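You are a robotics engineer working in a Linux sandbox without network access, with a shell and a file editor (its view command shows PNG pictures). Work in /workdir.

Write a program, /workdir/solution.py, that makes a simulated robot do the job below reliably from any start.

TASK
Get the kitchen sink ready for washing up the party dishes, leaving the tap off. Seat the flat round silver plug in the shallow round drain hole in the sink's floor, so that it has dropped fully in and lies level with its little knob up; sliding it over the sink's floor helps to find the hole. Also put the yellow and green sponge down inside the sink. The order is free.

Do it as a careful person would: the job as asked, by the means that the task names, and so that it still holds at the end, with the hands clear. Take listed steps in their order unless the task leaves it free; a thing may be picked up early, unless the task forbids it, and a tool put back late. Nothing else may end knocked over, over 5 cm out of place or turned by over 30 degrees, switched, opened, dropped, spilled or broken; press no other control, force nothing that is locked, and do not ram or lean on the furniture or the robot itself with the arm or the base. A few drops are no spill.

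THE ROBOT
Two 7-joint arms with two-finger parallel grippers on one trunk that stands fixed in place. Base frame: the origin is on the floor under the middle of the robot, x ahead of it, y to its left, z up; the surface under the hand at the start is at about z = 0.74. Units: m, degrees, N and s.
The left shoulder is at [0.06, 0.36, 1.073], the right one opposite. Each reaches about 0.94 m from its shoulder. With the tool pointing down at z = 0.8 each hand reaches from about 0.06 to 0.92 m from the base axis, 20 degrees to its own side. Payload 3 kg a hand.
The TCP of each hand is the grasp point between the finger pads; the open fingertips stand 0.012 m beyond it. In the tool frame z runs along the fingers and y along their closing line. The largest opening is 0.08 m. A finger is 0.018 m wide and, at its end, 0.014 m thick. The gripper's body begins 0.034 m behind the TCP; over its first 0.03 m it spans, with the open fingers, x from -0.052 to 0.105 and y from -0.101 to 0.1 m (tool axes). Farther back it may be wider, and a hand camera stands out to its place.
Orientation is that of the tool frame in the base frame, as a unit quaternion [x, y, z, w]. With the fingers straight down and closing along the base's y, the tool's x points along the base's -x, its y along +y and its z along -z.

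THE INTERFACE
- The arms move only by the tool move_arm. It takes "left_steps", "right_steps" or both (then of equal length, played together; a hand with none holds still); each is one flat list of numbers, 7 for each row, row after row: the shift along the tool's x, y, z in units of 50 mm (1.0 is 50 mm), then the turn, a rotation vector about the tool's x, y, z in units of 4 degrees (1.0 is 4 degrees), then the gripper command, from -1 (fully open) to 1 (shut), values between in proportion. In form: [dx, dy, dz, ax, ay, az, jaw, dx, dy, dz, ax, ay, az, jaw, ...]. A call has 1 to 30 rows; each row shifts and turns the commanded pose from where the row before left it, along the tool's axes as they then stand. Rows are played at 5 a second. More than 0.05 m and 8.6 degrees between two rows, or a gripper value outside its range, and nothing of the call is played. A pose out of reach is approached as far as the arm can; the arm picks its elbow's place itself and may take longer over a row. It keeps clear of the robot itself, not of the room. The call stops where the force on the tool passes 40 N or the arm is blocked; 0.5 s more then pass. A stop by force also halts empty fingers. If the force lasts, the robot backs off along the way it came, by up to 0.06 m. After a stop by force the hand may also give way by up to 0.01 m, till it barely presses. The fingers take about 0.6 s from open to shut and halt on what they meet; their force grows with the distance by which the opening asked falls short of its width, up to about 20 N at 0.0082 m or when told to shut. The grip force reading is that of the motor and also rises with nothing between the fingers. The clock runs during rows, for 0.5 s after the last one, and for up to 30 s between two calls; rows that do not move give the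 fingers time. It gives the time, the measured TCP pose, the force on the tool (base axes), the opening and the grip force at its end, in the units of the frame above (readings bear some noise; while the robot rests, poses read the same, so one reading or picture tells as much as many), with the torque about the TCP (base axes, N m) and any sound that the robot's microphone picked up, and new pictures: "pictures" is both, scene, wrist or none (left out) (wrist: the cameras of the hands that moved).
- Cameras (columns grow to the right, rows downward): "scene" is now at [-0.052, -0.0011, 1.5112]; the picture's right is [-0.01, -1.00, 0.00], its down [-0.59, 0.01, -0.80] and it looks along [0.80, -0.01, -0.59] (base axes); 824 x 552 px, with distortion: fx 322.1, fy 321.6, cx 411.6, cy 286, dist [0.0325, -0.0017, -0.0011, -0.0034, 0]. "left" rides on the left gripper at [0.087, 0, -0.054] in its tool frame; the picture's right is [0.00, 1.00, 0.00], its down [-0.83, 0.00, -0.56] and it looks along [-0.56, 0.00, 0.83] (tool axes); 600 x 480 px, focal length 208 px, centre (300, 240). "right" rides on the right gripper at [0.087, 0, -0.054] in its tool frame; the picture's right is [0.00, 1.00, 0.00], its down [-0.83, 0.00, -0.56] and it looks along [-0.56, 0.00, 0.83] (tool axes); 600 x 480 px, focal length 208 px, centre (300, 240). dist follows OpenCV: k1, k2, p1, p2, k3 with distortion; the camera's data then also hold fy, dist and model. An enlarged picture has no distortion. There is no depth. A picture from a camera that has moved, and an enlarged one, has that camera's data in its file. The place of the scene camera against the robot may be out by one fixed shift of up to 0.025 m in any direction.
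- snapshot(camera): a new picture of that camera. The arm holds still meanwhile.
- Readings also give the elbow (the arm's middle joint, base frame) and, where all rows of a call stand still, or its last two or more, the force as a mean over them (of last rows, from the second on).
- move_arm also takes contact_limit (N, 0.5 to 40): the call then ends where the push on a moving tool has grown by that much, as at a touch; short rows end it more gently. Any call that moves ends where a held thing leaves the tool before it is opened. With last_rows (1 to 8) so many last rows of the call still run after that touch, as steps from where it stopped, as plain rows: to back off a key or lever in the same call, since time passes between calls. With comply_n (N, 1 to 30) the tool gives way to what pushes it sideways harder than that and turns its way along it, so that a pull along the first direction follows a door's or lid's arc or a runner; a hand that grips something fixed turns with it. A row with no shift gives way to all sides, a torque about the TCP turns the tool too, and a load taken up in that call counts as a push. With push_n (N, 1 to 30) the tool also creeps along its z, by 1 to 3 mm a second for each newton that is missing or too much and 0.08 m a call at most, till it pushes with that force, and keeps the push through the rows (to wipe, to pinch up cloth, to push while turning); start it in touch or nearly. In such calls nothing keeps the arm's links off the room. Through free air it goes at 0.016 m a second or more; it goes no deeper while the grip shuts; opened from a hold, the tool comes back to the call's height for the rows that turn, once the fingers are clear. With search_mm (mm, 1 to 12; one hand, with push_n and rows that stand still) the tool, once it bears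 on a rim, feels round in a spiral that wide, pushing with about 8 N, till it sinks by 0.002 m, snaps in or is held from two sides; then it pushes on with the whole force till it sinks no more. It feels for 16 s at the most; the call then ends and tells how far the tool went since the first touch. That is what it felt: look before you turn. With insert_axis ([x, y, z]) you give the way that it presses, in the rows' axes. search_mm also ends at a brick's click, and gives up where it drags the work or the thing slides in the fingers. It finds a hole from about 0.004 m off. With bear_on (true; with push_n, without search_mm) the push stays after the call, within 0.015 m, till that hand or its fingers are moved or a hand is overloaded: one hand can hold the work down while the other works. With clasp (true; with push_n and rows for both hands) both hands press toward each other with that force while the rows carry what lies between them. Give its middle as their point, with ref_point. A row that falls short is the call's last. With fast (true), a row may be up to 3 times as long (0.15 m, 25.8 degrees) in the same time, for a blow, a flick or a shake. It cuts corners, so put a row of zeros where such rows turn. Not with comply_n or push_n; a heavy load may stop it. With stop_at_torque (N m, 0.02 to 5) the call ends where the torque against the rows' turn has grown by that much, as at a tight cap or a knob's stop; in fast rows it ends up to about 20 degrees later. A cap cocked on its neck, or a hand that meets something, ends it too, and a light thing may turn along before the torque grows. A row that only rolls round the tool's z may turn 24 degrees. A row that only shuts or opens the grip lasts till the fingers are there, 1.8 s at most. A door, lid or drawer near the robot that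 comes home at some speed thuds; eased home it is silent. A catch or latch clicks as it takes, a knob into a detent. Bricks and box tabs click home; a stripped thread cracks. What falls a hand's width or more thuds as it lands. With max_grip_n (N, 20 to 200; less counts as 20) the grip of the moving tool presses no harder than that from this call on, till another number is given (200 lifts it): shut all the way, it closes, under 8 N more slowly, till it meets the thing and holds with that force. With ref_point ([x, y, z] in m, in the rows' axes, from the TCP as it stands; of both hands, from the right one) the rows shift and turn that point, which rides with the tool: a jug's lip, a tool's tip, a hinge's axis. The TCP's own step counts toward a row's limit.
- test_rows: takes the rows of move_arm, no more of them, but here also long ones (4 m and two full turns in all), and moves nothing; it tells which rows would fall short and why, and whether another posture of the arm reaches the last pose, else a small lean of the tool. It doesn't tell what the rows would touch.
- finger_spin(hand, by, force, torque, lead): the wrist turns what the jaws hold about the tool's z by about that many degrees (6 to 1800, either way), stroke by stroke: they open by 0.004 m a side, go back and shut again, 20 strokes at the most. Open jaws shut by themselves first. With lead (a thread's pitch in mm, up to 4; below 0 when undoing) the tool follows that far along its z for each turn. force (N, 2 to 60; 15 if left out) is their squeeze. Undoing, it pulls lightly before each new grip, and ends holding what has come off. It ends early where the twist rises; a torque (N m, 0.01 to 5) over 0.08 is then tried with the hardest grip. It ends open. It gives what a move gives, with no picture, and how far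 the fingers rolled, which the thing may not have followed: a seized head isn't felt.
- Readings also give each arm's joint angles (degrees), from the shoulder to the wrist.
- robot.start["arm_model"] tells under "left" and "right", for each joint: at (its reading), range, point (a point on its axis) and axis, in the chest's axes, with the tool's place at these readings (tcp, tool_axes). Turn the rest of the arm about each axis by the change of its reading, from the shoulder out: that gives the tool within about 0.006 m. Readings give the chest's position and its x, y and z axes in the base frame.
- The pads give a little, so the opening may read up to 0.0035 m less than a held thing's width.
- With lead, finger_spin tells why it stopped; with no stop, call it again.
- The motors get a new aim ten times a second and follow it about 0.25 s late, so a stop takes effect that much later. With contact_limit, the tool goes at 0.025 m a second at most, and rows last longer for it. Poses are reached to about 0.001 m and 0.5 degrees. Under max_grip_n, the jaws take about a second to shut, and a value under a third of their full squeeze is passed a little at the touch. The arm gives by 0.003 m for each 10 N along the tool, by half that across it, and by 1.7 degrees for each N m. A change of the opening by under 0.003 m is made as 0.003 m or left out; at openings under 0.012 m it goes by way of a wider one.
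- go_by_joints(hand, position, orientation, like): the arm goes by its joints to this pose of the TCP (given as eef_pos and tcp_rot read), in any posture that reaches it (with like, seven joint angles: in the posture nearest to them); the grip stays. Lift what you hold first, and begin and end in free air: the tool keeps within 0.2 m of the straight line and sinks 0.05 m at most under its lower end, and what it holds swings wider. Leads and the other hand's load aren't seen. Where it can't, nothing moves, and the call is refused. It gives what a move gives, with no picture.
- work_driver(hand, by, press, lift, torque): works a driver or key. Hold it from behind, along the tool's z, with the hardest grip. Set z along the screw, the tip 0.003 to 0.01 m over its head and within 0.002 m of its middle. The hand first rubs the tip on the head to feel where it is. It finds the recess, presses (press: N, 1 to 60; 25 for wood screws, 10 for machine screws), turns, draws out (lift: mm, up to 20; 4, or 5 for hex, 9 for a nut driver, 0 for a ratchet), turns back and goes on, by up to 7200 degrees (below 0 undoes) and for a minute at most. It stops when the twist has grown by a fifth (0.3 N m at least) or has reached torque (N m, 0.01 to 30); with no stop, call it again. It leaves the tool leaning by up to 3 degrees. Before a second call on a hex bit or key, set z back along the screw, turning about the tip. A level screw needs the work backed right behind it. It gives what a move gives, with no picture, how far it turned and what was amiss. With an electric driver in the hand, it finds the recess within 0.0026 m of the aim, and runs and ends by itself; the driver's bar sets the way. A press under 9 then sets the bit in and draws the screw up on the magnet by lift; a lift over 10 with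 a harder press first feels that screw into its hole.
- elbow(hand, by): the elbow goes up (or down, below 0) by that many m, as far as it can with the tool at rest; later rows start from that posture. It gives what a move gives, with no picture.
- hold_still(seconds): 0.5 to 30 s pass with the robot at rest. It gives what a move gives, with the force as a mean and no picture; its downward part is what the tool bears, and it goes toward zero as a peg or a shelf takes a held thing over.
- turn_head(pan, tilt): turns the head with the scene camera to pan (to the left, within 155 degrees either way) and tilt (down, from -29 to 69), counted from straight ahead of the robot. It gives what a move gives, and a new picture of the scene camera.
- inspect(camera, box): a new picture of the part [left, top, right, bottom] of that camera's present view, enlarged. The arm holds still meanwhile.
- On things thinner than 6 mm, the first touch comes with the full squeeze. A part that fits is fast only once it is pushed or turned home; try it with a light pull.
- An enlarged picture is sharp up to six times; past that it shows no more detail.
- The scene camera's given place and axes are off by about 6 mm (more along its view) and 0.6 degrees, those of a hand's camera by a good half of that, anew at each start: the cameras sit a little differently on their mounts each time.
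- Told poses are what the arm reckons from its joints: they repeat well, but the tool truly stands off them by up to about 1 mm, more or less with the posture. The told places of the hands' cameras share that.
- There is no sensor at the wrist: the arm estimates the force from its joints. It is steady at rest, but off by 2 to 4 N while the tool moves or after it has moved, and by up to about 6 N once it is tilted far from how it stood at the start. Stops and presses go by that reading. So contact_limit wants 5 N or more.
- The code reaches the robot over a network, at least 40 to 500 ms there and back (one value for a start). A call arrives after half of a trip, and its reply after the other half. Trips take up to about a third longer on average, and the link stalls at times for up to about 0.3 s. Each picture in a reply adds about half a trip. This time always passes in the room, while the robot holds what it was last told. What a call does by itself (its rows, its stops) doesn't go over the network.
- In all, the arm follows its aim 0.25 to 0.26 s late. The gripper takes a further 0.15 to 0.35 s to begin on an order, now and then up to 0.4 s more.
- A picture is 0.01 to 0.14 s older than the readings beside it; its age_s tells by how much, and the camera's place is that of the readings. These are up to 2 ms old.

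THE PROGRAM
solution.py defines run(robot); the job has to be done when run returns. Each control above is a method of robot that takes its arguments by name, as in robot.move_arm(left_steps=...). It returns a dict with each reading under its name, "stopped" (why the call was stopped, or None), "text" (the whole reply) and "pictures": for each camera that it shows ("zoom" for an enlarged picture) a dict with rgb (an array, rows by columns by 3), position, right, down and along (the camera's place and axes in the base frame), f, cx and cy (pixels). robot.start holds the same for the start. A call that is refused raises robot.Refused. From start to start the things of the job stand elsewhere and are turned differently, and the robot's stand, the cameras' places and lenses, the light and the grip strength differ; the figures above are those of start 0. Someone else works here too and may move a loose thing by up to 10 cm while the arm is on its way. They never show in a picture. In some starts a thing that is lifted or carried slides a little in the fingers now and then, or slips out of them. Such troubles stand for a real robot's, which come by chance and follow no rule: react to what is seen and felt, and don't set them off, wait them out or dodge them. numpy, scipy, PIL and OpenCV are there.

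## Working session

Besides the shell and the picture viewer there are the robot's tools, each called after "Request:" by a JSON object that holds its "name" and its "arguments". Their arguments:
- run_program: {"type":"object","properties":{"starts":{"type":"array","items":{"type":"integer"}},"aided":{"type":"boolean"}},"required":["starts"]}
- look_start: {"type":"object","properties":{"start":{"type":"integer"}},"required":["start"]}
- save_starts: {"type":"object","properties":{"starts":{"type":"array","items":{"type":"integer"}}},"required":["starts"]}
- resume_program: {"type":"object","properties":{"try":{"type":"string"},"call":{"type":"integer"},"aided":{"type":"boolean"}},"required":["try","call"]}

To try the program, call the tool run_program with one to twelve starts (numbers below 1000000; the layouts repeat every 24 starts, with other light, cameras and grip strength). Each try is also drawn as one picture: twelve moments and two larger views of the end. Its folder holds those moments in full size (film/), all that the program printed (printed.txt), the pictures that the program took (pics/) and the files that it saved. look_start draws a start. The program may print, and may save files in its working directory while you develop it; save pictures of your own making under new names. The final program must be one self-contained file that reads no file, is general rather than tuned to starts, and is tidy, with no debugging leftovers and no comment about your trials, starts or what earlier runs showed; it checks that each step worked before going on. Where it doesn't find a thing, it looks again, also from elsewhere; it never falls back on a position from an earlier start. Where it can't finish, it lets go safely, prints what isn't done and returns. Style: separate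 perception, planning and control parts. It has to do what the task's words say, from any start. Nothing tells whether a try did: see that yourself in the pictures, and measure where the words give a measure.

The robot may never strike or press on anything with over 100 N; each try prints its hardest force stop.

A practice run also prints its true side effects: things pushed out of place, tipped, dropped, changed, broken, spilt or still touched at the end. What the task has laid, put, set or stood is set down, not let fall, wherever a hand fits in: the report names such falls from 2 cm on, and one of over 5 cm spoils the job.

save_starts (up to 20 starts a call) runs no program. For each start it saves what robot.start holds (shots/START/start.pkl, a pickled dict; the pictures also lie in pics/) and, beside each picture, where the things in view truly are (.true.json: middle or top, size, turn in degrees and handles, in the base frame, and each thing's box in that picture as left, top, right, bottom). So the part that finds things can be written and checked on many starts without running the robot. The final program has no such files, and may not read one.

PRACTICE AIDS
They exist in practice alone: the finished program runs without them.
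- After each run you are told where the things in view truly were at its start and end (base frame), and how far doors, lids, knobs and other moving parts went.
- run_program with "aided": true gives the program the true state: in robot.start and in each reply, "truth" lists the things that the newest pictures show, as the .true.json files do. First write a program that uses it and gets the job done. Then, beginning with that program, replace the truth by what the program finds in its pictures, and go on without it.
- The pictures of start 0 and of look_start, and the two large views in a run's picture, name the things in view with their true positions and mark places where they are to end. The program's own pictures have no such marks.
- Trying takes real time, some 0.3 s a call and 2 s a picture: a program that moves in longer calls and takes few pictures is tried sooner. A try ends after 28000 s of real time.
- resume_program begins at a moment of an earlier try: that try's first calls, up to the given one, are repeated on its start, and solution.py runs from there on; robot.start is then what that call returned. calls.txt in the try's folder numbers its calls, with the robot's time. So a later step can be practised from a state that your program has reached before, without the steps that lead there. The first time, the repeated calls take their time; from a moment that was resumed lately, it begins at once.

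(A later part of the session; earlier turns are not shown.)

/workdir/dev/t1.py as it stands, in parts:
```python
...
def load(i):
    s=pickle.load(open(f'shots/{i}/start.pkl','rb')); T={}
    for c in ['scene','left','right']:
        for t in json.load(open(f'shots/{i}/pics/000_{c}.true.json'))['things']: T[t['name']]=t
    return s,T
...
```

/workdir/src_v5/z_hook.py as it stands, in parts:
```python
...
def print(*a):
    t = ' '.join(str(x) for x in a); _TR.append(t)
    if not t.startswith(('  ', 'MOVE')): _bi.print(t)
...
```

```bash
cd /workdir && sed -n 901,1314p solution.py
```

```text
    @property
    def measured(self):
        return np.array(self.reading[self.side + "_eef_pos"]), Rotation.from_quat(self.reading[self.side + "_tcp_rot"])

    @property
    def pose(self):
        position, rotation = self.aim
        _, across, along = rotation.as_matrix().T
        yaw = bearing(across) - 90
        pitch = np.degrees(np.arctan2(along[:2] @ heading(yaw), -along[2]))
        return arm_pose(self.side, position, yaw, pitch)

    @property
    def width(self):
        return self.reading[self.side + "_gripper_width"]

    def _path(self, route, length, angle):
        """Short steps along the route, and one more at its end for the hand to settle."""
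        return [pose for a, b in zip([self.pose] + route, route) for pose in a.steps_to(b, length, angle)] + route[-1:]

    def _rows(self, path):
        rows, (position, rotation) = [], self.aim
        for pose in path:
            shift = rotation.inv().apply(pose.position - position)
            turn = (rotation.inv() * pose.rotation).as_rotvec(degrees=True)
            rows += [*(shift / ROW_SHIFT), *(turn / ROW_TURN), self.jaw]
            position, rotation = pose.position, pose.rotation
        return {self.side + "_steps": [float(value) for value in rows]}

    def can_follow(self, route):
        path = self._path(route, 0.25, 60)[:ROWS_PER_CALL]
        return "every row is in reach" in self.robot.test_rows(**self._rows(path))["text"]

    def play(self, route, length, touch=None):
        """Follow the route; tells whether a touch of this force ended it."""
        path = self._path(route, length, 7)
        for first in range(0, len(path), ROWS_PER_CALL):
            part = path[first:first + ROWS_PER_CALL]
            self.reading = self.robot.move_arm(**self._rows(part), **({"contact_limit": touch} if touch else {}))
            self.aim = part[-1].position, part[-1].rotation
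            stopped = self.reading["stopped"]
            if stopped and "as much as was asked" in stopped:
                self.aim = self.measured[0], self.aim[1]
                return True
            if stopped or "out of reach" in self.reading["text"]:
                self.aim = self.measured
            if stopped:
                raise Mishap("it slipped out of the fingers" if "left the tool" in stopped else stopped)
        return False

    def move(self, route, length=FAST):
        """Follow the route through free air and make sure that the hand got to its end."""
        for part in (route, route[-1:]):
            self.play(part, length)
            miss = distance(self.measured[0], route[-1].position)
            if miss < 0.0015:
                return
            self.aim = self.measured[0], self.aim[1]
        if miss > 0.01:
            raise Mishap("the arm fell short")

    def feel(self, goal, force=TOUCH_FORCE, length=CREEP):
        """Go toward the goal until something resists twice at the same place; tells whether it did."""
        last = None
        for _ in range(6):
            if not self.play([goal], length, force):
                return False
            if last is not None and distance(self.measured[0], last) < 0.002:
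                break
            last = self.measured[0]
        return True

    def approach(self, goal):
        """Go to the goal warily, and come back a little where something is in the way."""
        start = self.pose
        if self.feel(goal, GUARD_FORCE, SLOW) and distance(self.pose.position, goal.position) > 0.005:
            self.move(self.pose.steps_to(start, 0.03, 360)[:1] or [start], SLOW)
            raise Mishap("something is in the hand's way")

    def straighten(self):
        """Long moves swing the elbow aside; this brings it back up. The hand needs free air all round."""
        position, rotation = self.aim
        with suppress(self.robot.Refused):
            self.reading = self.robot.go_by_joints(
                hand=self.side, position=position.tolist(), orientation=rotation.as_quat().tolist(),
                like=self.robot.start[self.side + "_joint angles"])
            self.aim = self.measured

    def set_jaw(self, jaw):
        if jaw != self.jaw:
            self.jaw = jaw
            self.reading = self.robot.move_arm(**{self.side + "_steps": [0.0] * 6 + [jaw]})

    def _own_parts(self):
        """The corners of the fingers and of the gripper's body, which its camera sees."""
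        position, rotation = self.measured
        finger = [(-0.004, 0.017), (0.019, 0.017), (-0.004, -0.05), (0.033, -0.05)]
        parts = [[[x, sign * (self.width / 2 + y), z] for x in (-0.015, 0.015) for y, z in finger] for sign in (-1, 1)]
        parts.append(list(product((-0.05, 0.034), (-0.11, 0.11), (-0.03, -0.06))))
        return [position + rotation.apply(part) for part in parts]

    def _view(self, picture):
        return View(picture, self.measured[1].apply(self.camera_offset), self._own_parts())

    def look(self):
        return self._view(self.robot.snapshot(camera=self.side)["pictures"][self.side])

    def look_closely(self, view, points):
        """An enlarged picture of the part of the view that holds these points."""
        pixels = np.clip(view.project(points), 0, np.array(view.open.shape[::-1]) - 1)
        box = [int(value) for value in (*pixels.min(0), *pixels.max(0))]
        return self._view(self.robot.inspect(camera=self.side, box=box)["pictures"]["zoom"])


def square(xy, half, z):
    return lifted(xy + half * np.array(list(product((-1, 1), repeat=2))), z)


class Job:
    """Looks, plans and acts until the plug and the sponge are seen where they belong."""

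    def __init__(self, robot):
        self.robot = robot
        self.arms = {side: Arm(robot, side) for side in SIDES}
        self.planner = None
        self.expected = {}  # where each thing was last seen or let go
        self.fallen = set()
        self.tried = []

    # Getting about

    def rest(self, side):
        arm, goal = self.arms[side], Planner.rest_pose(side)
        if distance(arm.pose.position, goal.position) < 0.01:
            return
        if self.planner:
            arm.move(self.planner.empty_route(side, arm.pose, goal))
            arm.straighten()
        else:
            arm.move([pulled_in(side, arm.pose.at_height(goal.z)), goal])

    def use(self, side):
        """This side's arm, once the other one is out of its way."""
        self.rest(SIDES[1 - SIDES.index(side)])
        return self.arms[side]

    def travel(self, side, goal):
        arm = self.use(side)
        arm.move(self.planner.empty_route(side, arm.pose, goal))
        return arm

    # Looking

    def find_bearings(self):
        """Find the sink, and a first hint of the things, with the head; then measure the drain."""
        for side in SIDES:
            self.rest(side)
        for pan in (None, -25, 25, 0):
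            reply = self.robot.snapshot(camera="scene") if pan is None else self.robot.turn_head(pan=pan, tilt=38)
            view = View(reply["pictures"]["scene"])
            sink = find_sink(view)
            if sink is None:
                continue
            self.planner = Planner(sink)
            for kind, find in ((PLUG, find_plug), (SPONGE, find_sponge)):
                thing = find(view, sink, sink.centre, 0.75, False)
                self.expected[kind] = thing.xy if thing else sink.centre
            if self.look_into_bowl(0.07):
                return
        raise Mishap("the sink's drain is nowhere to be seen")

    def calibrate(self):
        """The hand's camera sits a little off its told place: with the hand turned round, the drain seems to move."""
        planner = self.planner
        pose, first = planner.bowl_view_pose(), planner.sink.drain
        arm = self.travel(planner.side, planner.bowl_view_pose(turned=True))
        second = self.pick_out_drain(arm, arm.look(), 0.025)
        if second is not None:
            arm.camera_offset = pose.rotation.inv().apply(lifted((second - first) / 2, 0))
            planner.sink = planner.sink.with_drain_at((first + second) / 2)

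    def note(self, found, in_bowl):
        things = self.planner.things
        for kind, thing in found.items():
            if thing:
                things[kind], self.expected[kind] = thing, thing.xy
            elif kind in things and things[kind].in_bowl == in_bowl:
                del things[kind]

    def pick_out_drain(self, arm, view, doubt):
        sink = self.planner.sink
        return find_drain(arm.look_closely(view, square(sink.drain, doubt + 0.06, FLOOR_Z)), sink, doubt)

    def pick_out_plug(self, arm, view, near, reach, in_bowl):
        """Enlarge the places that may show the plug, until one of them does."""
        sink = self.planner.sink
        for overturned in (False, True):
            for score, guess in plug_matches(view, sink, near, reach, in_bowl, overturned):
                if score > 0.7:
                    close = arm.look_closely(view, square(guess.xy, 0.07, guess.base))
                    plug = identify_plug(close, sink, guess.xy, in_bowl)
                    if plug:
                        return plug
        return None

    def look_into_bowl(self, drain_doubt=0.012, turned=False):
        """Note what lies in the bowl; tells whether the open drain was seen."""
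        planner = self.planner
        arm = self.travel(planner.side, planner.bowl_view_pose(turned))
        arm.set_jaw(OPEN)
        view = arm.look()
        drain = self.pick_out_drain(arm, view, drain_doubt)
        if drain is not None:
            planner.sink = planner.sink.with_drain_at(drain)
        self.note({PLUG: self.pick_out_plug(arm, view, planner.sink.centre, 0.26, True),
                   SPONGE: find_sponge(view, planner.sink, planner.sink.centre, 0.26, True)}, True)
        return drain is not None

    def look_at_worktop(self, spot):
        planner = self.planner
        arm = self.travel(*planner.worktop_view_pose(spot))
        arm.set_jaw(OPEN)
        view = arm.look()
        found = {}
        if not planner.lies_in_bowl(PLUG):
            found[PLUG] = self.pick_out_plug(arm, view, spot, 0.35, False)
        if not planner.lies_in_bowl(SPONGE):
            found[SPONGE] = find_sponge(view, planner.sink, spot, 0.35, False)
        self.note(found, False)
        planner.worktop = WorktopMap(view, planner.sink, spot, [thing for thing in found.values() if thing])

    def locate(self, kind):
        """Look where the thing should be, then in the bowl and along the worktop."""
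        planner = self.planner
        expected = self.expected[kind]
        for spot in [expected] + sorted(planner.search_spots(), key=lambda spot: distance(spot, expected)):
            planner.things.pop(kind, None)
            if planner.sink.inside_bowl(spot) > 0:
                self.look_into_bowl()
                if kind not in planner.things:
                    self.look_into_bowl(turned=True)
            else:
                self.look_at_worktop(spot)
            if kind in planner.things:
                return planner.things[kind]
        return None

    def is_home(self, kind):
        if self.planner is None or not self.planner.lies_in_bowl(kind):
            return False
        thing = self.planner.things[kind]
        off_drain = distance(thing.xy, self.planner.sink.drain)
        if kind == PLUG:
            return off_drain < SEAT_TOLERANCE and not thing.overturned
        return off_drain > PLUG_RADIUS + thing.size[1] / 2

    # Handling

    def hover_over(self, thing, move):
        """Bring the open hand over the thing; returns the thing as seen from there."""
        arm = self.use(move.side)
        arm.set_jaw(OPEN)
        hover = pulled_in(arm.side, move.contact.raised(HOVER), SPAN_MAX - 0.002)
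        route = self.planner.empty_route(arm.side, arm.pose, hover)
        if thing.in_bowl:
            arm.move(route)
        else:
            arm.move([pose for pose in route if pose.z > TRAVEL_Z - 0.01] or [arm.pose])
            arm.approach(hover)
        # From here an overturned plug may show only its edge, so the grip has to tell whether it is still there.
        seen = thing if thing.overturned else find_again(arm.look(), self.planner.sink, thing)
        if seen is None or distance(seen.xy, thing.xy) > 0.02 or abs(turn_between(thing, seen)) > 15:
            raise Mishap("it is no longer where it was seen")
        return seen

    def reach_for(self, thing, move):
        """The thing and the move as they prove from close by; a move that proves too far is planned anew."""
        for _ in range(3):
            seen = self.hover_over(thing, move)
            thing, move = seen, move.following(thing, seen)
            if self.arms[move.side].can_follow([move.contact]):
                return thing, move
            move = self.choose(thing)
            if move is None:
                break
        raise Mishap("it lies too far away")

    def grip(self, arm, thing, pose):
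        by_knob = thing.kind == PLUG and not thing.overturned
        arm.approach(pose.raised(0.007) if by_knob else pose)
        if not (thing.overturned or lies_in_place(arm.look(), self.planner.sink, thing)):
            raise Mishap("it is no longer between the fingers")
        if by_knob:
            arm.set_jaw(HALF_OPEN)
            arm.feel(pose.raised(-0.008))
            arm.move([arm.pose.raised(0.0015)])
        arm.set_jaw(SHUT)
        self.check_hold(arm, thing)

    @staticmethod
    def check_hold(arm, thing):
        least, most = DISC_WIDTH if thing.overturned else HELD_WIDTH[thing.kind]
        if not least < arm.width < most:
            raise Mishap("the fingers do not hold it")

    def set_down(self, arm, thing):
        """Lower what the hand holds until it bears on the surface below; press the plug home in the drain."""
        arm.feel(arm.pose.at_height(self.planner.sink.surface(arm.pose.xy) + FINGERTIP))
        if self.planner.is_at_drain(thing.kind, arm.pose.xy):
            arm.feel(arm.pose.raised(-0.005), GUARD_FORCE)
        self.fallen.discard(thing.kind)

    def carry(self, arm, thing, move):
        self.grip(arm, thing, move.contact)
        route = self.planner.carry_route(thing, move)
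        try:
            arm.move(route[:1], SLOW)
            self.check_hold(arm, thing)
            arm.move(route[1:], SLOW if move.way == TURN_OVER else FAST)
            self.check_hold(arm, thing)
        except (Mishap, self.robot.Refused):
            self.fallen.add(thing.kind)
            if arm.width > EMPTY_WIDTH:  # still in the fingers, so it goes back to where it came from
                with suppress(Mishap):
                    arm.move([arm.pose.at_height(max(arm.pose.z, route[0].z)), route[0]], SLOW)
                self.set_down(arm, thing)
            raise
        self.set_down(arm, thing)

    def slide(self, arm, thing, move):
        self.grip(arm, thing, move.contact)
        arm.play([move.goal.at_height(arm.pose.z)], CREEP)
        self.set_down(arm, thing)

    @staticmethod
    def drag(arm, thing, move):
        arm.set_jaw(ASTRIDE_KNOB)
        arm.feel(move.contact.raised(-DRAG_DEPTH[thing.kind]))
        pressed = arm.pose.raised(-0.003)
        arm.play([pressed, move.goal.at_height(pressed.z)], SLOW)
        arm.move([arm.pose.raised(0.03)], SLOW)

    def choose(self, thing):
        """The best planned move that the arm can follow; one that was tried twice here gives way to others."""
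        planner = self.planner
        for move in sorted(planner.moves(thing), key=lambda move: sum(map(move.is_like, self.tried)) // 2):
            arm = self.use(move.side)
            onward = planner.carry_route(thing, move) if move.way in (CARRY, TURN_OVER) else []
            if arm.can_follow(planner.empty_route(move.side, arm.pose, move.contact) + onward + [move.goal]):
                self.tried.append(move)
                return move
        return None

    def handle(self, thing, move):
        thing, move = self.reach_for(thing, move)
        arm = self.arms[move.side]
        try:
            arm.move([move.contact.raised(0.035)], SLOW)
            {CARRY: self.carry, TURN_OVER: self.carry, SLIDE: self.slide, DRAG: self.drag}[move.way](arm, thing, move)
        finally:
            self.expected[thing.kind] = arm.pose.xy
            self.let_go(arm)

    @staticmethod
    def let_go(arm):
        arm.set_jaw(OPEN)
        arm.move([pulled_in(arm.side, arm.pose.raised(0.04), SPAN_MAX - 0.002)], SLOW)

    def bring_home(self, kind):
        for _ in range(ATTEMPTS):
            try:
                thing = self.locate(kind)
                if thing is None:
                    print(f"The {kind} is nowhere to be seen.")
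                    return
                if self.is_home(kind) and kind not in self.fallen:
                    return
                move = self.choose(thing)
                if move is None:
                    print(f"Neither hand can get at the {kind}.")
                    return
                self.handle(thing, move)
            except (Mishap, self.robot.Refused) as mishap:
                print(f"Trying the {kind} again: {mishap}.")

    def undone(self):
        return [kind for kind in (PLUG, SPONGE) if not self.is_home(kind)]

    def work(self):
        """Every look into the bowl judges both things, so one that was disturbed is taken up again."""
        self.find_bearings()
        self.calibrate()
        for _ in range(ROUNDS):
            for kind in self.undone():
                self.bring_home(kind)

    def withdraw(self):
        for side in SIDES:
            with suppress(Mishap, self.robot.Refused):
                self.rest(side)


def run(robot):
    job = Job(robot)
    try:
        job.work()
    except (Mishap, robot.Refused) as mishap:
        print(f"Cannot go on: {mishap}.")
    job.withdraw()
    for kind in job.undone():
        print("Not done:", "the plug is not seated in the drain." if kind == PLUG else "the sponge is not in the sink.")
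    if not job.undone():
        print("The plug is seated in the drain and the sponge lies in the sink.")
```

Request:
{"name": "run_program", "arguments": {"starts": [500,501,502,503,504,505,506,507,508,509,510,511]}}

```text
start 500: the program ran to its end; ended at 250 s after 116 calls; force stops 0; side effects: none; picture: runs/035_start500/film.png
truly, at the start (base frame, m): plug middle [0.612, -0.006, 0.923], turned 57.0 degrees; kitchen sink plug hole top [0.823, -0.39, 0.74], turned -90.0 degrees; sponge middle [0.709, 0.13, 0.926]; sink bowl inside top [0.793, -0.39, 0.74], turned -90.0 degrees; induction plate heat dial middle [0.577, 0.36, 0.947], turned to 210.0 degrees (shut 210.0, open 0.0)
truly, at the end (base frame, m): plug middle [0.825, -0.39, 0.753], turned 60.0 degrees; kitchen sink plug hole top [0.823, -0.39, 0.74], turned -90.0 degrees; sponge middle [0.793, -0.528, 0.756]; sink bowl inside top [0.793, -0.39, 0.74], turned -90.0 degrees; induction plate heat dial middle [0.577, 0.36, 0.947], turned to 210.0 degrees (shut 210.0, open 0.0)
truly, parts that move: induction plate heat dial turns from 210 (shut) to 0 (open) degrees: 210 at the start, 210 to 210 on the way, 210 at the end; tap lever turns from 0 (shut) to 40 (open) degrees: 0 at the start, 0 to 0 on the way, 0 at the end; tap spout turns from 0 (shut) to 60 (open) degrees: 60 at the start, 60 to 60 on the way, 60 at the end; top left drawer slides from 0 (shut) to 475 (open) mm: 0 at the start, 0 to 0 on the way, 0 at the end; second left drawer slides from 0 (shut) to 475 (open) mm: 0 at the start, 0 to 0 on the way, 0 at the end; right sink cupboard door turns from 0 (shut) to 94 (open) degrees: 0 at the start, 0 to 0 on the way, 0 at the end
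Trying the plug again: it is no longer where it was seen.
The plug is seated in the drain and the sponge lies in the sink.

start 501: the program ran to its end; ended at 256 s after 130 calls; force stops 0; side effects: none; picture: runs/035_start501/film.png
truly, at the start (base frame, m): plug middle [0.622, 0.021, 0.923], turned 173.0 degrees; kitchen sink plug hole top [0.823, -0.39, 0.74], turned -90.0 degrees; sponge middle [0.83, 0.201, 0.926]; sink bowl inside top [0.793, -0.39, 0.74], turned -90.0 degrees; induction plate heat dial middle [0.577, 0.36, 0.947], turned to 210.0 degrees (shut 210.0, open 0.0); saucepan lid middle [0.773, 0.44, 1.09], turned -150.0 degrees; saucepan middle [0.701, 0.398, 1.024], turned -150.0 degrees; induction plate middle [0.753, 0.44, 0.942], turned -90.0 degrees; dish cloth middle [0.958, 0.11, 0.913], its own corners [[0.882, 0.187, 0.911], [0.881, 0.18, 0.913], [0.885, 0.181, 0.914], [0.889, 0.184, 0.916]], 27% lying open; top left drawer middle [0.725, 0.303, 0.778], slid to 0.0 (shut 0.0, open 0.475); induction plate plug middle [1.086, 0.27, 1.11], turned -90.0 degrees; induction plate cord middle [1.032, 0.295, 0.955]; tap spout middle [0.989, -0.457, 1.182], turned to 60.0 degrees (shut 0.0, open 60.0)
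truly, at the end (base frame, m): plug middle [0.822, -0.39, 0.753], turned 174.0 degrees; kitchen sink plug hole top [0.823, -0.39, 0.74], turned -90.0 degrees; sponge middle [0.796, -0.511, 0.756]; sink bowl inside top [0.793, -0.39, 0.74], turned -90.0 degrees; induction plate heat dial middle [0.577, 0.36, 0.947], turned to 210.0 degrees (shut 210.0, open 0.0)
truly, parts that move: induction plate heat dial turns from 210 (shut) to 0 (open) degrees: 210 at the start, 210 to 210 on the way, 210 at the end; top left drawer slides from 0 (shut) to 475 (open) mm: 0 at the start, 0 to 0 on the way, 0 at the end; tap spout turns from 0 (shut) to 60 (open) degrees: 60 at the start, 60 to 60 on the way, 60 at the end; tap lever turns from 0 (shut) to 40 (open) degrees: 0 at the start, 0 to 0 on the way, 0 at the end; second left drawer slides from 0 (shut) to 475 (open) mm: 0 at the start, 0 to 0 on the way, 0 at the end; right sink cupboard door turns from 0 (shut) to 94 (open) degrees: 0 at the start, 0 to 0 on the way, 0 at the end
Trying the plug again: it slipped out of the fingers.
The plug is seated in the drain and the sponge lies in the sink.

start 502: the program ran to its end; ended at 183 s after 89 calls; force stops 0; side effects: none; picture: runs/035_start502/film.png
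truly, at the start (base frame, m): plug middle [0.645, -0.021, 0.923], turned 89.0 degrees; kitchen sink plug hole top [0.823, -0.34, 0.74], turned -90.0 degrees; sponge middle [0.689, 0.239, 0.926]; sink bowl inside top [0.793, -0.34, 0.74], turned -90.0 degrees; induction plate heat dial middle [0.577, 0.41, 0.947], turned to 210.0 degrees (shut 210.0, open 0.0); saucepan middle [0.701, 0.448, 1.024], turned -150.0 degrees; saucepan lid middle [0.773, 0.49, 1.09], turned -150.0 degrees
truly, at the end (base frame, m): plug middle [0.825, -0.338, 0.753], turned 90.0 degrees; kitchen sink plug hole top [0.823, -0.34, 0.74], turned -90.0 degrees; sponge middle [0.797, -0.479, 0.756]; sink bowl inside top [0.793, -0.34, 0.74], turned -90.0 degrees; induction plate heat dial middle [0.577, 0.41, 0.947], turned to 210.0 degrees (shut 210.0, open 0.0)
truly, parts that move: induction plate heat dial turns from 210 (shut) to 0 (open) degrees: 210 at the start, 210 to 210 on the way, 210 at the end; tap lever turns from 0 (shut) to 40 (open) degrees: 0 at the start, 0 to 0 on the way, 0 at the end; tap spout turns from 0 (shut) to 60 (open) degrees: 60 at the start, 60 to 60 on the way, 60 at the end; top left drawer slides from 0 (shut) to 475 (open) mm: 0 at the start, 0 to 0 on the way, 0 at the end; second left drawer slides from 0 (shut) to 475 (open) mm: 0 at the start, 0 to 0 on the way, 0 at the end; right sink cupboard door turns from 0 (shut) to 94 (open) degrees: 0 at the start, 0 to 0 on the way, 0 at the end
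The plug is seated in the drain and the sponge lies in the sink.

start 503: the program ran to its end; ended at 176 s after 89 calls; force stops 0; side effects: none; picture: runs/035_start503/film.png
truly, at the start (base frame, m): plug middle [0.824, -0.034, 0.923], turned -115.0 degrees; kitchen sink plug hole top [0.823, -0.34, 0.74], turned -90.0 degrees; sponge middle [0.523, 0.042, 0.926]; sink bowl inside top [0.793, -0.34, 0.74], turned -90.0 degrees; induction plate heat dial middle [0.577, 0.41, 0.947], turned to 210.0 degrees (shut 210.0, open 0.0); saucepan middle [0.701, 0.448, 1.024], turned -150.0 degrees; saucepan lid middle [0.773, 0.49, 1.09], turned -150.0 degrees; induction plate middle [0.753, 0.49, 0.942], turned -90.0 degrees
truly, at the end (base frame, m): plug middle [0.823, -0.34, 0.753], turned -115.0 degrees; kitchen sink plug hole top [0.823, -0.34, 0.74], turned -90.0 degrees; sponge middle [0.794, -0.472, 0.756]; sink bowl inside top [0.793, -0.34, 0.74], turned -90.0 degrees; induction plate heat dial middle [0.577, 0.41, 0.947], turned to 210.0 degrees (shut 210.0, open 0.0)
truly, parts that move: induction plate heat dial turns from 210 (shut) to 0 (open) degrees: 210 at the start, 210 to 210 on the way, 210 at the end; tap lever turns from 0 (shut) to 40 (open) degrees: 0 at the start, 0 to 0 on the way, 0 at the end; tap spout turns from 0 (shut) to 60 (open) degrees: 60 at the start, 60 to 60 on the way, 60 at the end; top left drawer slides from 0 (shut) to 475 (open) mm: 0 at the start, 0 to 0 on the way, 0 at the end; right sink cupboard door turns from 0 (shut) to 94 (open) degrees: 0 at the start, 0 to 0 on the way, 0 at the end
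The plug is seated in the drain and the sponge lies in the sink.

start 504: the program ran to its end; ended at 188 s after 93 calls; force stops 0; side effects: none; picture: runs/035_start504/film.png
truly, at the start (base frame, m): plug middle [0.815, 0.141, 0.923], turned 96.0 degrees; kitchen sink plug hole top [0.823, -0.29, 0.74], turned -90.0 degrees; sponge middle [0.682, 0.1, 0.926]; sink bowl inside top [0.793, -0.29, 0.74], turned -90.0 degrees; tap spout middle [0.989, -0.357, 1.182], turned to 60.0 degrees (shut 0.0, open 60.0); induction plate heat dial middle [0.577, 0.46, 0.947], turned to 210.0 degrees (shut 210.0, open 0.0); tap lever middle [1.028, -0.35, 0.982], turned to 0.0 degrees (shut 0.0, open 40.0); dish cloth middle [0.958, 0.21, 0.913], its own corners [[0.882, 0.287, 0.911], [0.881, 0.28, 0.913], [0.885, 0.281, 0.914], [0.889, 0.284, 0.916]], 27% lying open
truly, at the end (base frame, m): plug middle [0.823, -0.29, 0.753], turned 91.0 degrees; kitchen sink plug hole top [0.823, -0.29, 0.74], turned -90.0 degrees; sponge middle [0.798, -0.423, 0.756]; sink bowl inside top [0.793, -0.29, 0.74], turned -90.0 degrees; induction plate heat dial middle [0.577, 0.46, 0.947], turned to 210.0 degrees (shut 210.0, open 0.0)
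truly, parts that move: tap spout turns from 0 (shut) to 60 (open) degrees: 60 at the start, 60 to 60 on the way, 60 at the end; induction plate heat dial turns from 210 (shut) to 0 (open) degrees: 210 at the start, 210 to 210 on the way, 210 at the end; tap lever turns from 0 (shut) to 40 (open) degrees: 0 at the start, 0 to 0 on the way, 0 at the end; top left drawer slides from 0 (shut) to 475 (open) mm: 0 at the start, 0 to 0 on the way, 0 at the end; second left drawer slides from 0 (shut) to 475 (open) mm: 0 at the start, 0 to 0 on the way, 0 at the end; right sink cupboard door turns from 0 (shut) to 94 (open) degrees: 0 at the start, 0 to 0 on the way, 0 at the end
The plug is seated in the drain and the sponge lies in the sink.

start 505: the program ran to its end; ended at 145 s after 71 calls; force stops 0; side effects: none; picture: runs/035_start505/film.png
truly, at the start (base frame, m): plug middle [0.597, 0.01, 0.923], turned -18.0 degrees; kitchen sink plug hole top [0.823, -0.39, 0.74], turned -90.0 degrees; sponge middle [0.693, 0.14, 0.926]; sink bowl inside top [0.793, -0.39, 0.74], turned -90.0 degrees
truly, at the end (base frame, m): plug middle [0.823, -0.389, 0.753], turned -24.0 degrees; kitchen sink plug hole top [0.823, -0.39, 0.74], turned -90.0 degrees; sponge middle [0.793, -0.521, 0.756]; sink bowl inside top [0.793, -0.39, 0.74], turned -90.0 degrees; induction plate heat dial middle [0.577, 0.36, 0.947], turned to 210.0 degrees (shut 210.0, open 0.0)
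truly, parts that move: induction plate heat dial turns from 210 (shut) to 0 (open) degrees: 210 at the start, 210 to 210 on the way, 210 at the end; tap lever turns from 0 (shut) to 40 (open) degrees: 0 at the start, 0 to 0 on the way, 0 at the end; tap spout turns from 0 (shut) to 60 (open) degrees: 60 at the start, 60 to 60 on the way, 60 at the end; top left drawer slides from 0 (shut) to 475 (open) mm: 0 at the start, 0 to 0 on the way, 0 at the end; second left drawer slides from 0 (shut) to 475 (open) mm: 0 at the start, 0 to 0 on the way, 0 at the end; right sink cupboard door turns from 0 (shut) to 94 (open) degrees: 0 at the start, 0 to 0 on the way, 0 at the end
The plug is seated in the drain and the sponge lies in the sink.

start 506: the program ran to its end; ended at 129 s after 65 calls; force stops 0; side effects: none; picture: runs/035_start506/film.png
truly, at the start (base frame, m): plug middle [0.522, -0.03, 0.923], turned -133.0 degrees; kitchen sink plug hole top [0.823, -0.34, 0.74], turned -90.0 degrees; sponge middle [0.581, 0.155, 0.926]; sink bowl inside top [0.793, -0.34, 0.74], turned -90.0 degrees; induction plate heat dial middle [0.577, 0.41, 0.947], turned to 210.0 degrees (shut 210.0, open 0.0); dish cloth middle [0.958, 0.16, 0.913], its own corners [[0.882, 0.237, 0.911], [0.881, 0.23, 0.913], [0.885, 0.231, 0.914], [0.889, 0.234, 0.916]], 27% lying open; saucepan middle [0.701, 0.448, 1.024], turned -150.0 degrees; saucepan lid middle [0.773, 0.49, 1.09], turned -150.0 degrees; induction plate middle [0.753, 0.49, 0.942], turned -90.0 degrees; top left drawer middle [0.725, 0.353, 0.778], slid to 0.0 (shut 0.0, open 0.475)
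truly, at the end (base frame, m): plug middle [0.823, -0.339, 0.753], turned -138.0 degrees; kitchen sink plug hole top [0.823, -0.34, 0.74], turned -90.0 degrees; sponge middle [0.795, -0.469, 0.756]; sink bowl inside top [0.793, -0.34, 0.74], turned -90.0 degrees; induction plate heat dial middle [0.577, 0.41, 0.947], turned to 210.0 degrees (shut 210.0, open 0.0)
truly, parts that move: induction plate heat dial turns from 210 (shut) to 0 (open) degrees: 210 at the start, 210 to 210 on the way, 210 at the end; top left drawer slides from 0 (shut) to 475 (open) mm: 0 at the start, 0 to 0 on the way, 0 at the end; tap lever turns from 0 (shut) to 40 (open) degrees: 0 at the start, 0 to 0 on the way, 0 at the end; tap spout turns from 0 (shut) to 60 (open) degrees: 60 at the start, 60 to 60 on the way, 60 at the end; second left drawer slides from 0 (shut) to 475 (open) mm: 0 at the start, 0 to 0 on the way, 0 at the end; right sink cupboard door turns from 0 (shut) to 94 (open) degrees: 0 at the start, 0 to 0 on the way, 0 at the end
The plug is seated in the drain and the sponge lies in the sink.

start 507: the program ran to its end; ended at 190 s after 100 calls; force stops 0; side effects: none; picture: runs/035_start507/film.png
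truly, at the start (base frame, m): plug middle [0.63, -0.008, 0.923], turned 180.0 degrees; kitchen sink plug hole top [0.823, -0.39, 0.74], turned -90.0 degrees; sponge middle [0.77, -0.077, 0.928]; sink bowl inside top [0.793, -0.39, 0.74], turned -90.0 degrees; induction plate heat dial middle [0.577, 0.36, 0.947], turned to 210.0 degrees (shut 210.0, open 0.0)
truly, at the end (base frame, m): plug middle [0.824, -0.391, 0.753], turned -178.0 degrees; kitchen sink plug hole top [0.823, -0.39, 0.74], turned -90.0 degrees; sponge middle [0.795, -0.523, 0.756]; sink bowl inside top [0.793, -0.39, 0.74], turned -90.0 degrees; induction plate heat dial middle [0.577, 0.36, 0.947], turned to 210.0 degrees (shut 210.0, open 0.0)
truly, parts that move: induction plate heat dial turns from 210 (shut) to 0 (open) degrees: 210 at the start, 210 to 210 on the way, 210 at the end; tap lever turns from 0 (shut) to 40 (open) degrees: 0 at the start, 0 to 0 on the way, 0 at the end; tap spout turns from 0 (shut) to 60 (open) degrees: 60 at the start, 60 to 60 on the way, 60 at the end; top left drawer slides from 0 (shut) to 475 (open) mm: 0 at the start, 0 to 0 on the way, 0 at the end; second left drawer slides from 0 (shut) to 475 (open) mm: 0 at the start, 0 to 0 on the way, 0 at the end; right sink cupboard door turns from 0 (shut) to 94 (open) degrees: 0 at the start, 0 to 0 on the way, 0 at the end
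Trying the plug again: it is no longer between the fingers.
The plug is seated in the drain and the sponge lies in the sink.

start 508: the program ran to its end; ended at 283 s after 146 calls; force stops 0; side effects: none; picture: runs/035_start508/film.png
truly, at the start (base frame, m): plug middle [0.822, 0.079, 0.923], turned 109.0 degrees; kitchen sink plug hole top [0.823, -0.29, 0.74], turned -90.0 degrees; sponge middle [0.767, 0.3, 0.926]; sink bowl inside top [0.793, -0.29, 0.74], turned -90.0 degrees; induction plate heat dial middle [0.577, 0.46, 0.947], turned to 210.0 degrees (shut 210.0, open 0.0); saucepan middle [0.701, 0.498, 1.024], turned -150.0 degrees; saucepan lid middle [0.773, 0.54, 1.09], turned -150.0 degrees
truly, at the end (base frame, m): plug middle [0.823, -0.29, 0.753], turned 102.0 degrees; kitchen sink plug hole top [0.823, -0.29, 0.74], turned -90.0 degrees; sponge middle [0.792, -0.425, 0.756]; sink bowl inside top [0.793, -0.29, 0.74], turned -90.0 degrees; induction plate heat dial middle [0.577, 0.46, 0.947], turned to 210.0 degrees (shut 210.0, open 0.0)
truly, parts that move: induction plate heat dial turns from 210 (shut) to 0 (open) degrees: 210 at the start, 210 to 210 on the way, 210 at the end; tap lever turns from 0 (shut) to 40 (open) degrees: 0 at the start, 0 to 0 on the way, 0 at the end; tap spout turns from 0 (shut) to 60 (open) degrees: 60 at the start, 60 to 60 on the way, 60 at the end; top left drawer slides from 0 (shut) to 475 (open) mm: 0 at the start, 0 to 0 on the way, 0 at the end; second left drawer slides from 0 (shut) to 475 (open) mm: 0 at the start, 0 to 0 on the way, 0 at the end; right sink cupboard door turns from 0 (shut) to 94 (open) degrees: 0 at the start, 0 to 0 on the way, 0 at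 the end
Trying the plug again: it is no longer where it was seen.
Trying the plug again: it slipped out of the fingers.
The plug is seated in the drain and the sponge lies in the sink.

start 509: the program ran to its end; ended at 251 s after 142 calls; force stops 0; side effects: none; picture: runs/035_start509/film.png
truly, at the start (base frame, m): plug middle [0.659, 0.056, 0.923], turned 161.0 degrees; kitchen sink plug hole top [0.823, -0.34, 0.74], turned -90.0 degrees; sponge middle [0.692, 0.245, 0.926]; sink bowl inside top [0.793, -0.34, 0.74], turned -90.0 degrees; induction plate heat dial middle [0.577, 0.41, 0.947], turned to 210.0 degrees (shut 210.0, open 0.0); saucepan lid middle [0.773, 0.49, 1.09], turned -150.0 degrees; saucepan middle [0.701, 0.448, 1.024], turned -150.0 degrees
truly, at the end (base frame, m): plug middle [0.823, -0.339, 0.753], turned 154.0 degrees; kitchen sink plug hole top [0.823, -0.34, 0.74], turned -90.0 degrees; sponge middle [0.767, -0.231, 0.756]; sink bowl inside top [0.793, -0.34, 0.74], turned -90.0 degrees; induction plate heat dial middle [0.577, 0.41, 0.947], turned to 210.0 degrees (shut 210.0, open 0.0)
truly, parts that move: induction plate heat dial turns from 210 (shut) to 0 (open) degrees: 210 at the start, 210 to 210 on the way, 210 at the end; tap lever turns from 0 (shut) to 40 (open) degrees: 0 at the start, 0 to 0 on the way, 0 at the end; tap spout turns from 0 (shut) to 60 (open) degrees: 60 at the start, 60 to 60 on the way, 60 at the end; top left drawer slides from 0 (shut) to 475 (open) mm: 0 at the start, 0 to 0 on the way, 0 at the end; second left drawer slides from 0 (shut) to 475 (open) mm: 0 at the start, 0 to 0 on the way, 0 at the end; left sink cupboard door turns from 0 (shut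) to 94 (open) degrees: 0 at the start, 0 to 0 on the way, 0 at the end
Trying the plug again: it is no longer where it was seen.
The plug is seated in the drain and the sponge lies in the sink.

start 510: the program ran to its end; ended at 153 s after 68 calls; force stops 0; side effects: none; picture: runs/035_start510/film.png
truly, at the start (base frame, m): plug middle [0.649, 0.158, 0.923], turned 163.0 degrees; kitchen sink plug hole top [0.823, -0.39, 0.74], turned -90.0 degrees; sponge middle [0.575, -0.008, 0.926]; sink bowl inside top [0.793, -0.39, 0.74], turned -90.0 degrees; induction plate heat dial middle [0.577, 0.36, 0.947], turned to 210.0 degrees (shut 210.0, open 0.0)
truly, at the end (base frame, m): plug middle [0.822, -0.392, 0.753], turned 165.0 degrees; kitchen sink plug hole top [0.823, -0.39, 0.74], turned -90.0 degrees; sponge middle [0.792, -0.521, 0.756]; sink bowl inside top [0.793, -0.39, 0.74], turned -90.0 degrees; induction plate heat dial middle [0.577, 0.36, 0.947], turned to 210.0 degrees (shut 210.0, open 0.0)
truly, parts that move: induction plate heat dial turns from 210 (shut) to 0 (open) degrees: 210 at the start, 210 to 210 on the way, 210 at the end; tap lever turns from 0 (shut) to 40 (open) degrees: 0 at the start, 0 to 0 on the way, 0 at the end; tap spout turns from 0 (shut) to 60 (open) degrees: 60 at the start, 60 to 60 on the way, 60 at the end; top left drawer slides from 0 (shut) to 475 (open) mm: 0 at the start, 0 to 0 on the way, 0 at the end; second left drawer slides from 0 (shut) to 475 (open) mm: 0 at the start, 0 to 0 on the way, 0 at the end; right sink cupboard door turns from 0 (shut) to 94 (open) degrees: 0 at the start, 0 to 0 on the way, 0 at the end
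The plug is seated in the drain and the sponge lies in the sink.

start 511: the program ran to its end; ended at 192 s after 111 calls; force stops 0; side effects: none; picture: runs/035_start511/film.png
truly, at the start (base frame, m): plug middle [0.458, 0.489, 0.923], turned -148.0 degrees; kitchen sink plug hole top [0.822, 0.342, 0.74], turned -45.0 degrees; sponge middle [0.3, 0.499, 0.926]; sink bowl inside top [0.801, 0.32, 0.74], turned -45.0 degrees; induction plate heat dial middle [0.118, 0.698, 0.947], turned to 210.0 degrees (shut 210.0, open 0.0)
truly, at the end (base frame, m): plug middle [0.823, 0.343, 0.753], turned -151.0 degrees; kitchen sink plug hole top [0.822, 0.342, 0.74], turned -45.0 degrees; sponge middle [0.709, 0.377, 0.756]; sink bowl inside top [0.801, 0.32, 0.74], turned -45.0 degrees
truly, parts that move: induction plate heat dial turns from 210 (shut) to 0 (open) degrees: 210 at the start, 210 to 210 on the way, 210 at the end; tap lever turns from 0 (shut) to 40 (open) degrees: 0 at the start, 0 to 0 on the way, 0 at the end; tap spout turns from 0 (shut) to 60 (open) degrees: 60 at the start, 60 to 60 on the way, 60 at the end; top left drawer slides from 0 (shut) to 475 (open) mm: 0 at the start, 0 to 0 on the way, 0 at the end; second left drawer slides from 0 (shut) to 475 (open) mm: 0 at the start, 0 to 0 on the way, 0 at the end; left sink cupboard door turns from 0 (shut) to 94 (open) degrees: 0 at the start, 0 to 0 on the way, 0 at the end
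The plug is seated in the drain and the sponge lies in the sink.
```

```bash
cd /workdir && ls; ls runs | head -60 | tr '\n' ' '; echo; python - <<'E'
import json,glob
f=sorted(glob.glob('shots/0/**/*.true.json',recursive=True))
print(f)
for g in f[:1]:
    d=json.load(open(g))
    for t in (d if isinstance(d,list) else d.get('things',d)):
        s=json.dumps(t)
        if 'plug' in s or 'sink' in s or 'sponge' in s: print(s[:700])
E
```

```text
build.sh
dev
pics
runs
shots
solution.py
src
src_v1
src_v2
src_v3
src_v4
src_v5
start0
tab.py
003_start1 004_start1 004_start2 005_start5 006_start13 007_start13 008_start13 009_start18 010_start6 011_start0 012_start0 012_start1 013_start13 013_start18 013_start22 013_start7 014_start100 014_start101 014_start104 014_start105 014_start106 014_start107 014_start119 014_start18 015_start18 016_start66 016_start69 017_start48 017_start57 017_start66 018_start31 018_start57 018_start90 019_start200 019_start201 019_start202 019_start203 019_start204 019_start205 019_start206 019_start207 019_start208 019_start209 019_start210 019_start211 020_start0 021_start212 021_start213 021_start214 021_start215 021_start216 021_start217 021_start218 021_start219 021_start220 021_start221 021_start222 021_start223 022_start220 023_start220 
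['shots/0/pics/000_left.true.json', 'shots/0/pics/000_right.true.json', 'shots/0/pics/000_scene.true.json']
{"name": "plug", "centre": [0.815, 0.141, 0.923], "size": [0.068, 0.068, 0.027], "yaw": 96.0, "tilt": 0, "foot_top_z": [0.91, 0.937], "handles": [[0.815, 0.141, 0.932]], "box": [244, 255, 283, 285]}
{"name": "kitchen sink plug hole", "top": [0.823, -0.29, 0.74], "size": [0.024, 0.024], "yaw": -90.0}
{"name": "sponge", "centre": [0.682, 0.1, 0.926], "corners": [[0.645, 0.139, 0.939], [0.632, 0.08, 0.913], [0.719, 0.061, 0.913], [0.732, 0.12, 0.913]], "top_z": 0.942, "box": [189, 161, 250, 241]}
{"name": "sink bowl inside", "top": [0.793, -0.29, 0.74], "size": [0.436, 0.346], "yaw": -90.0}
```

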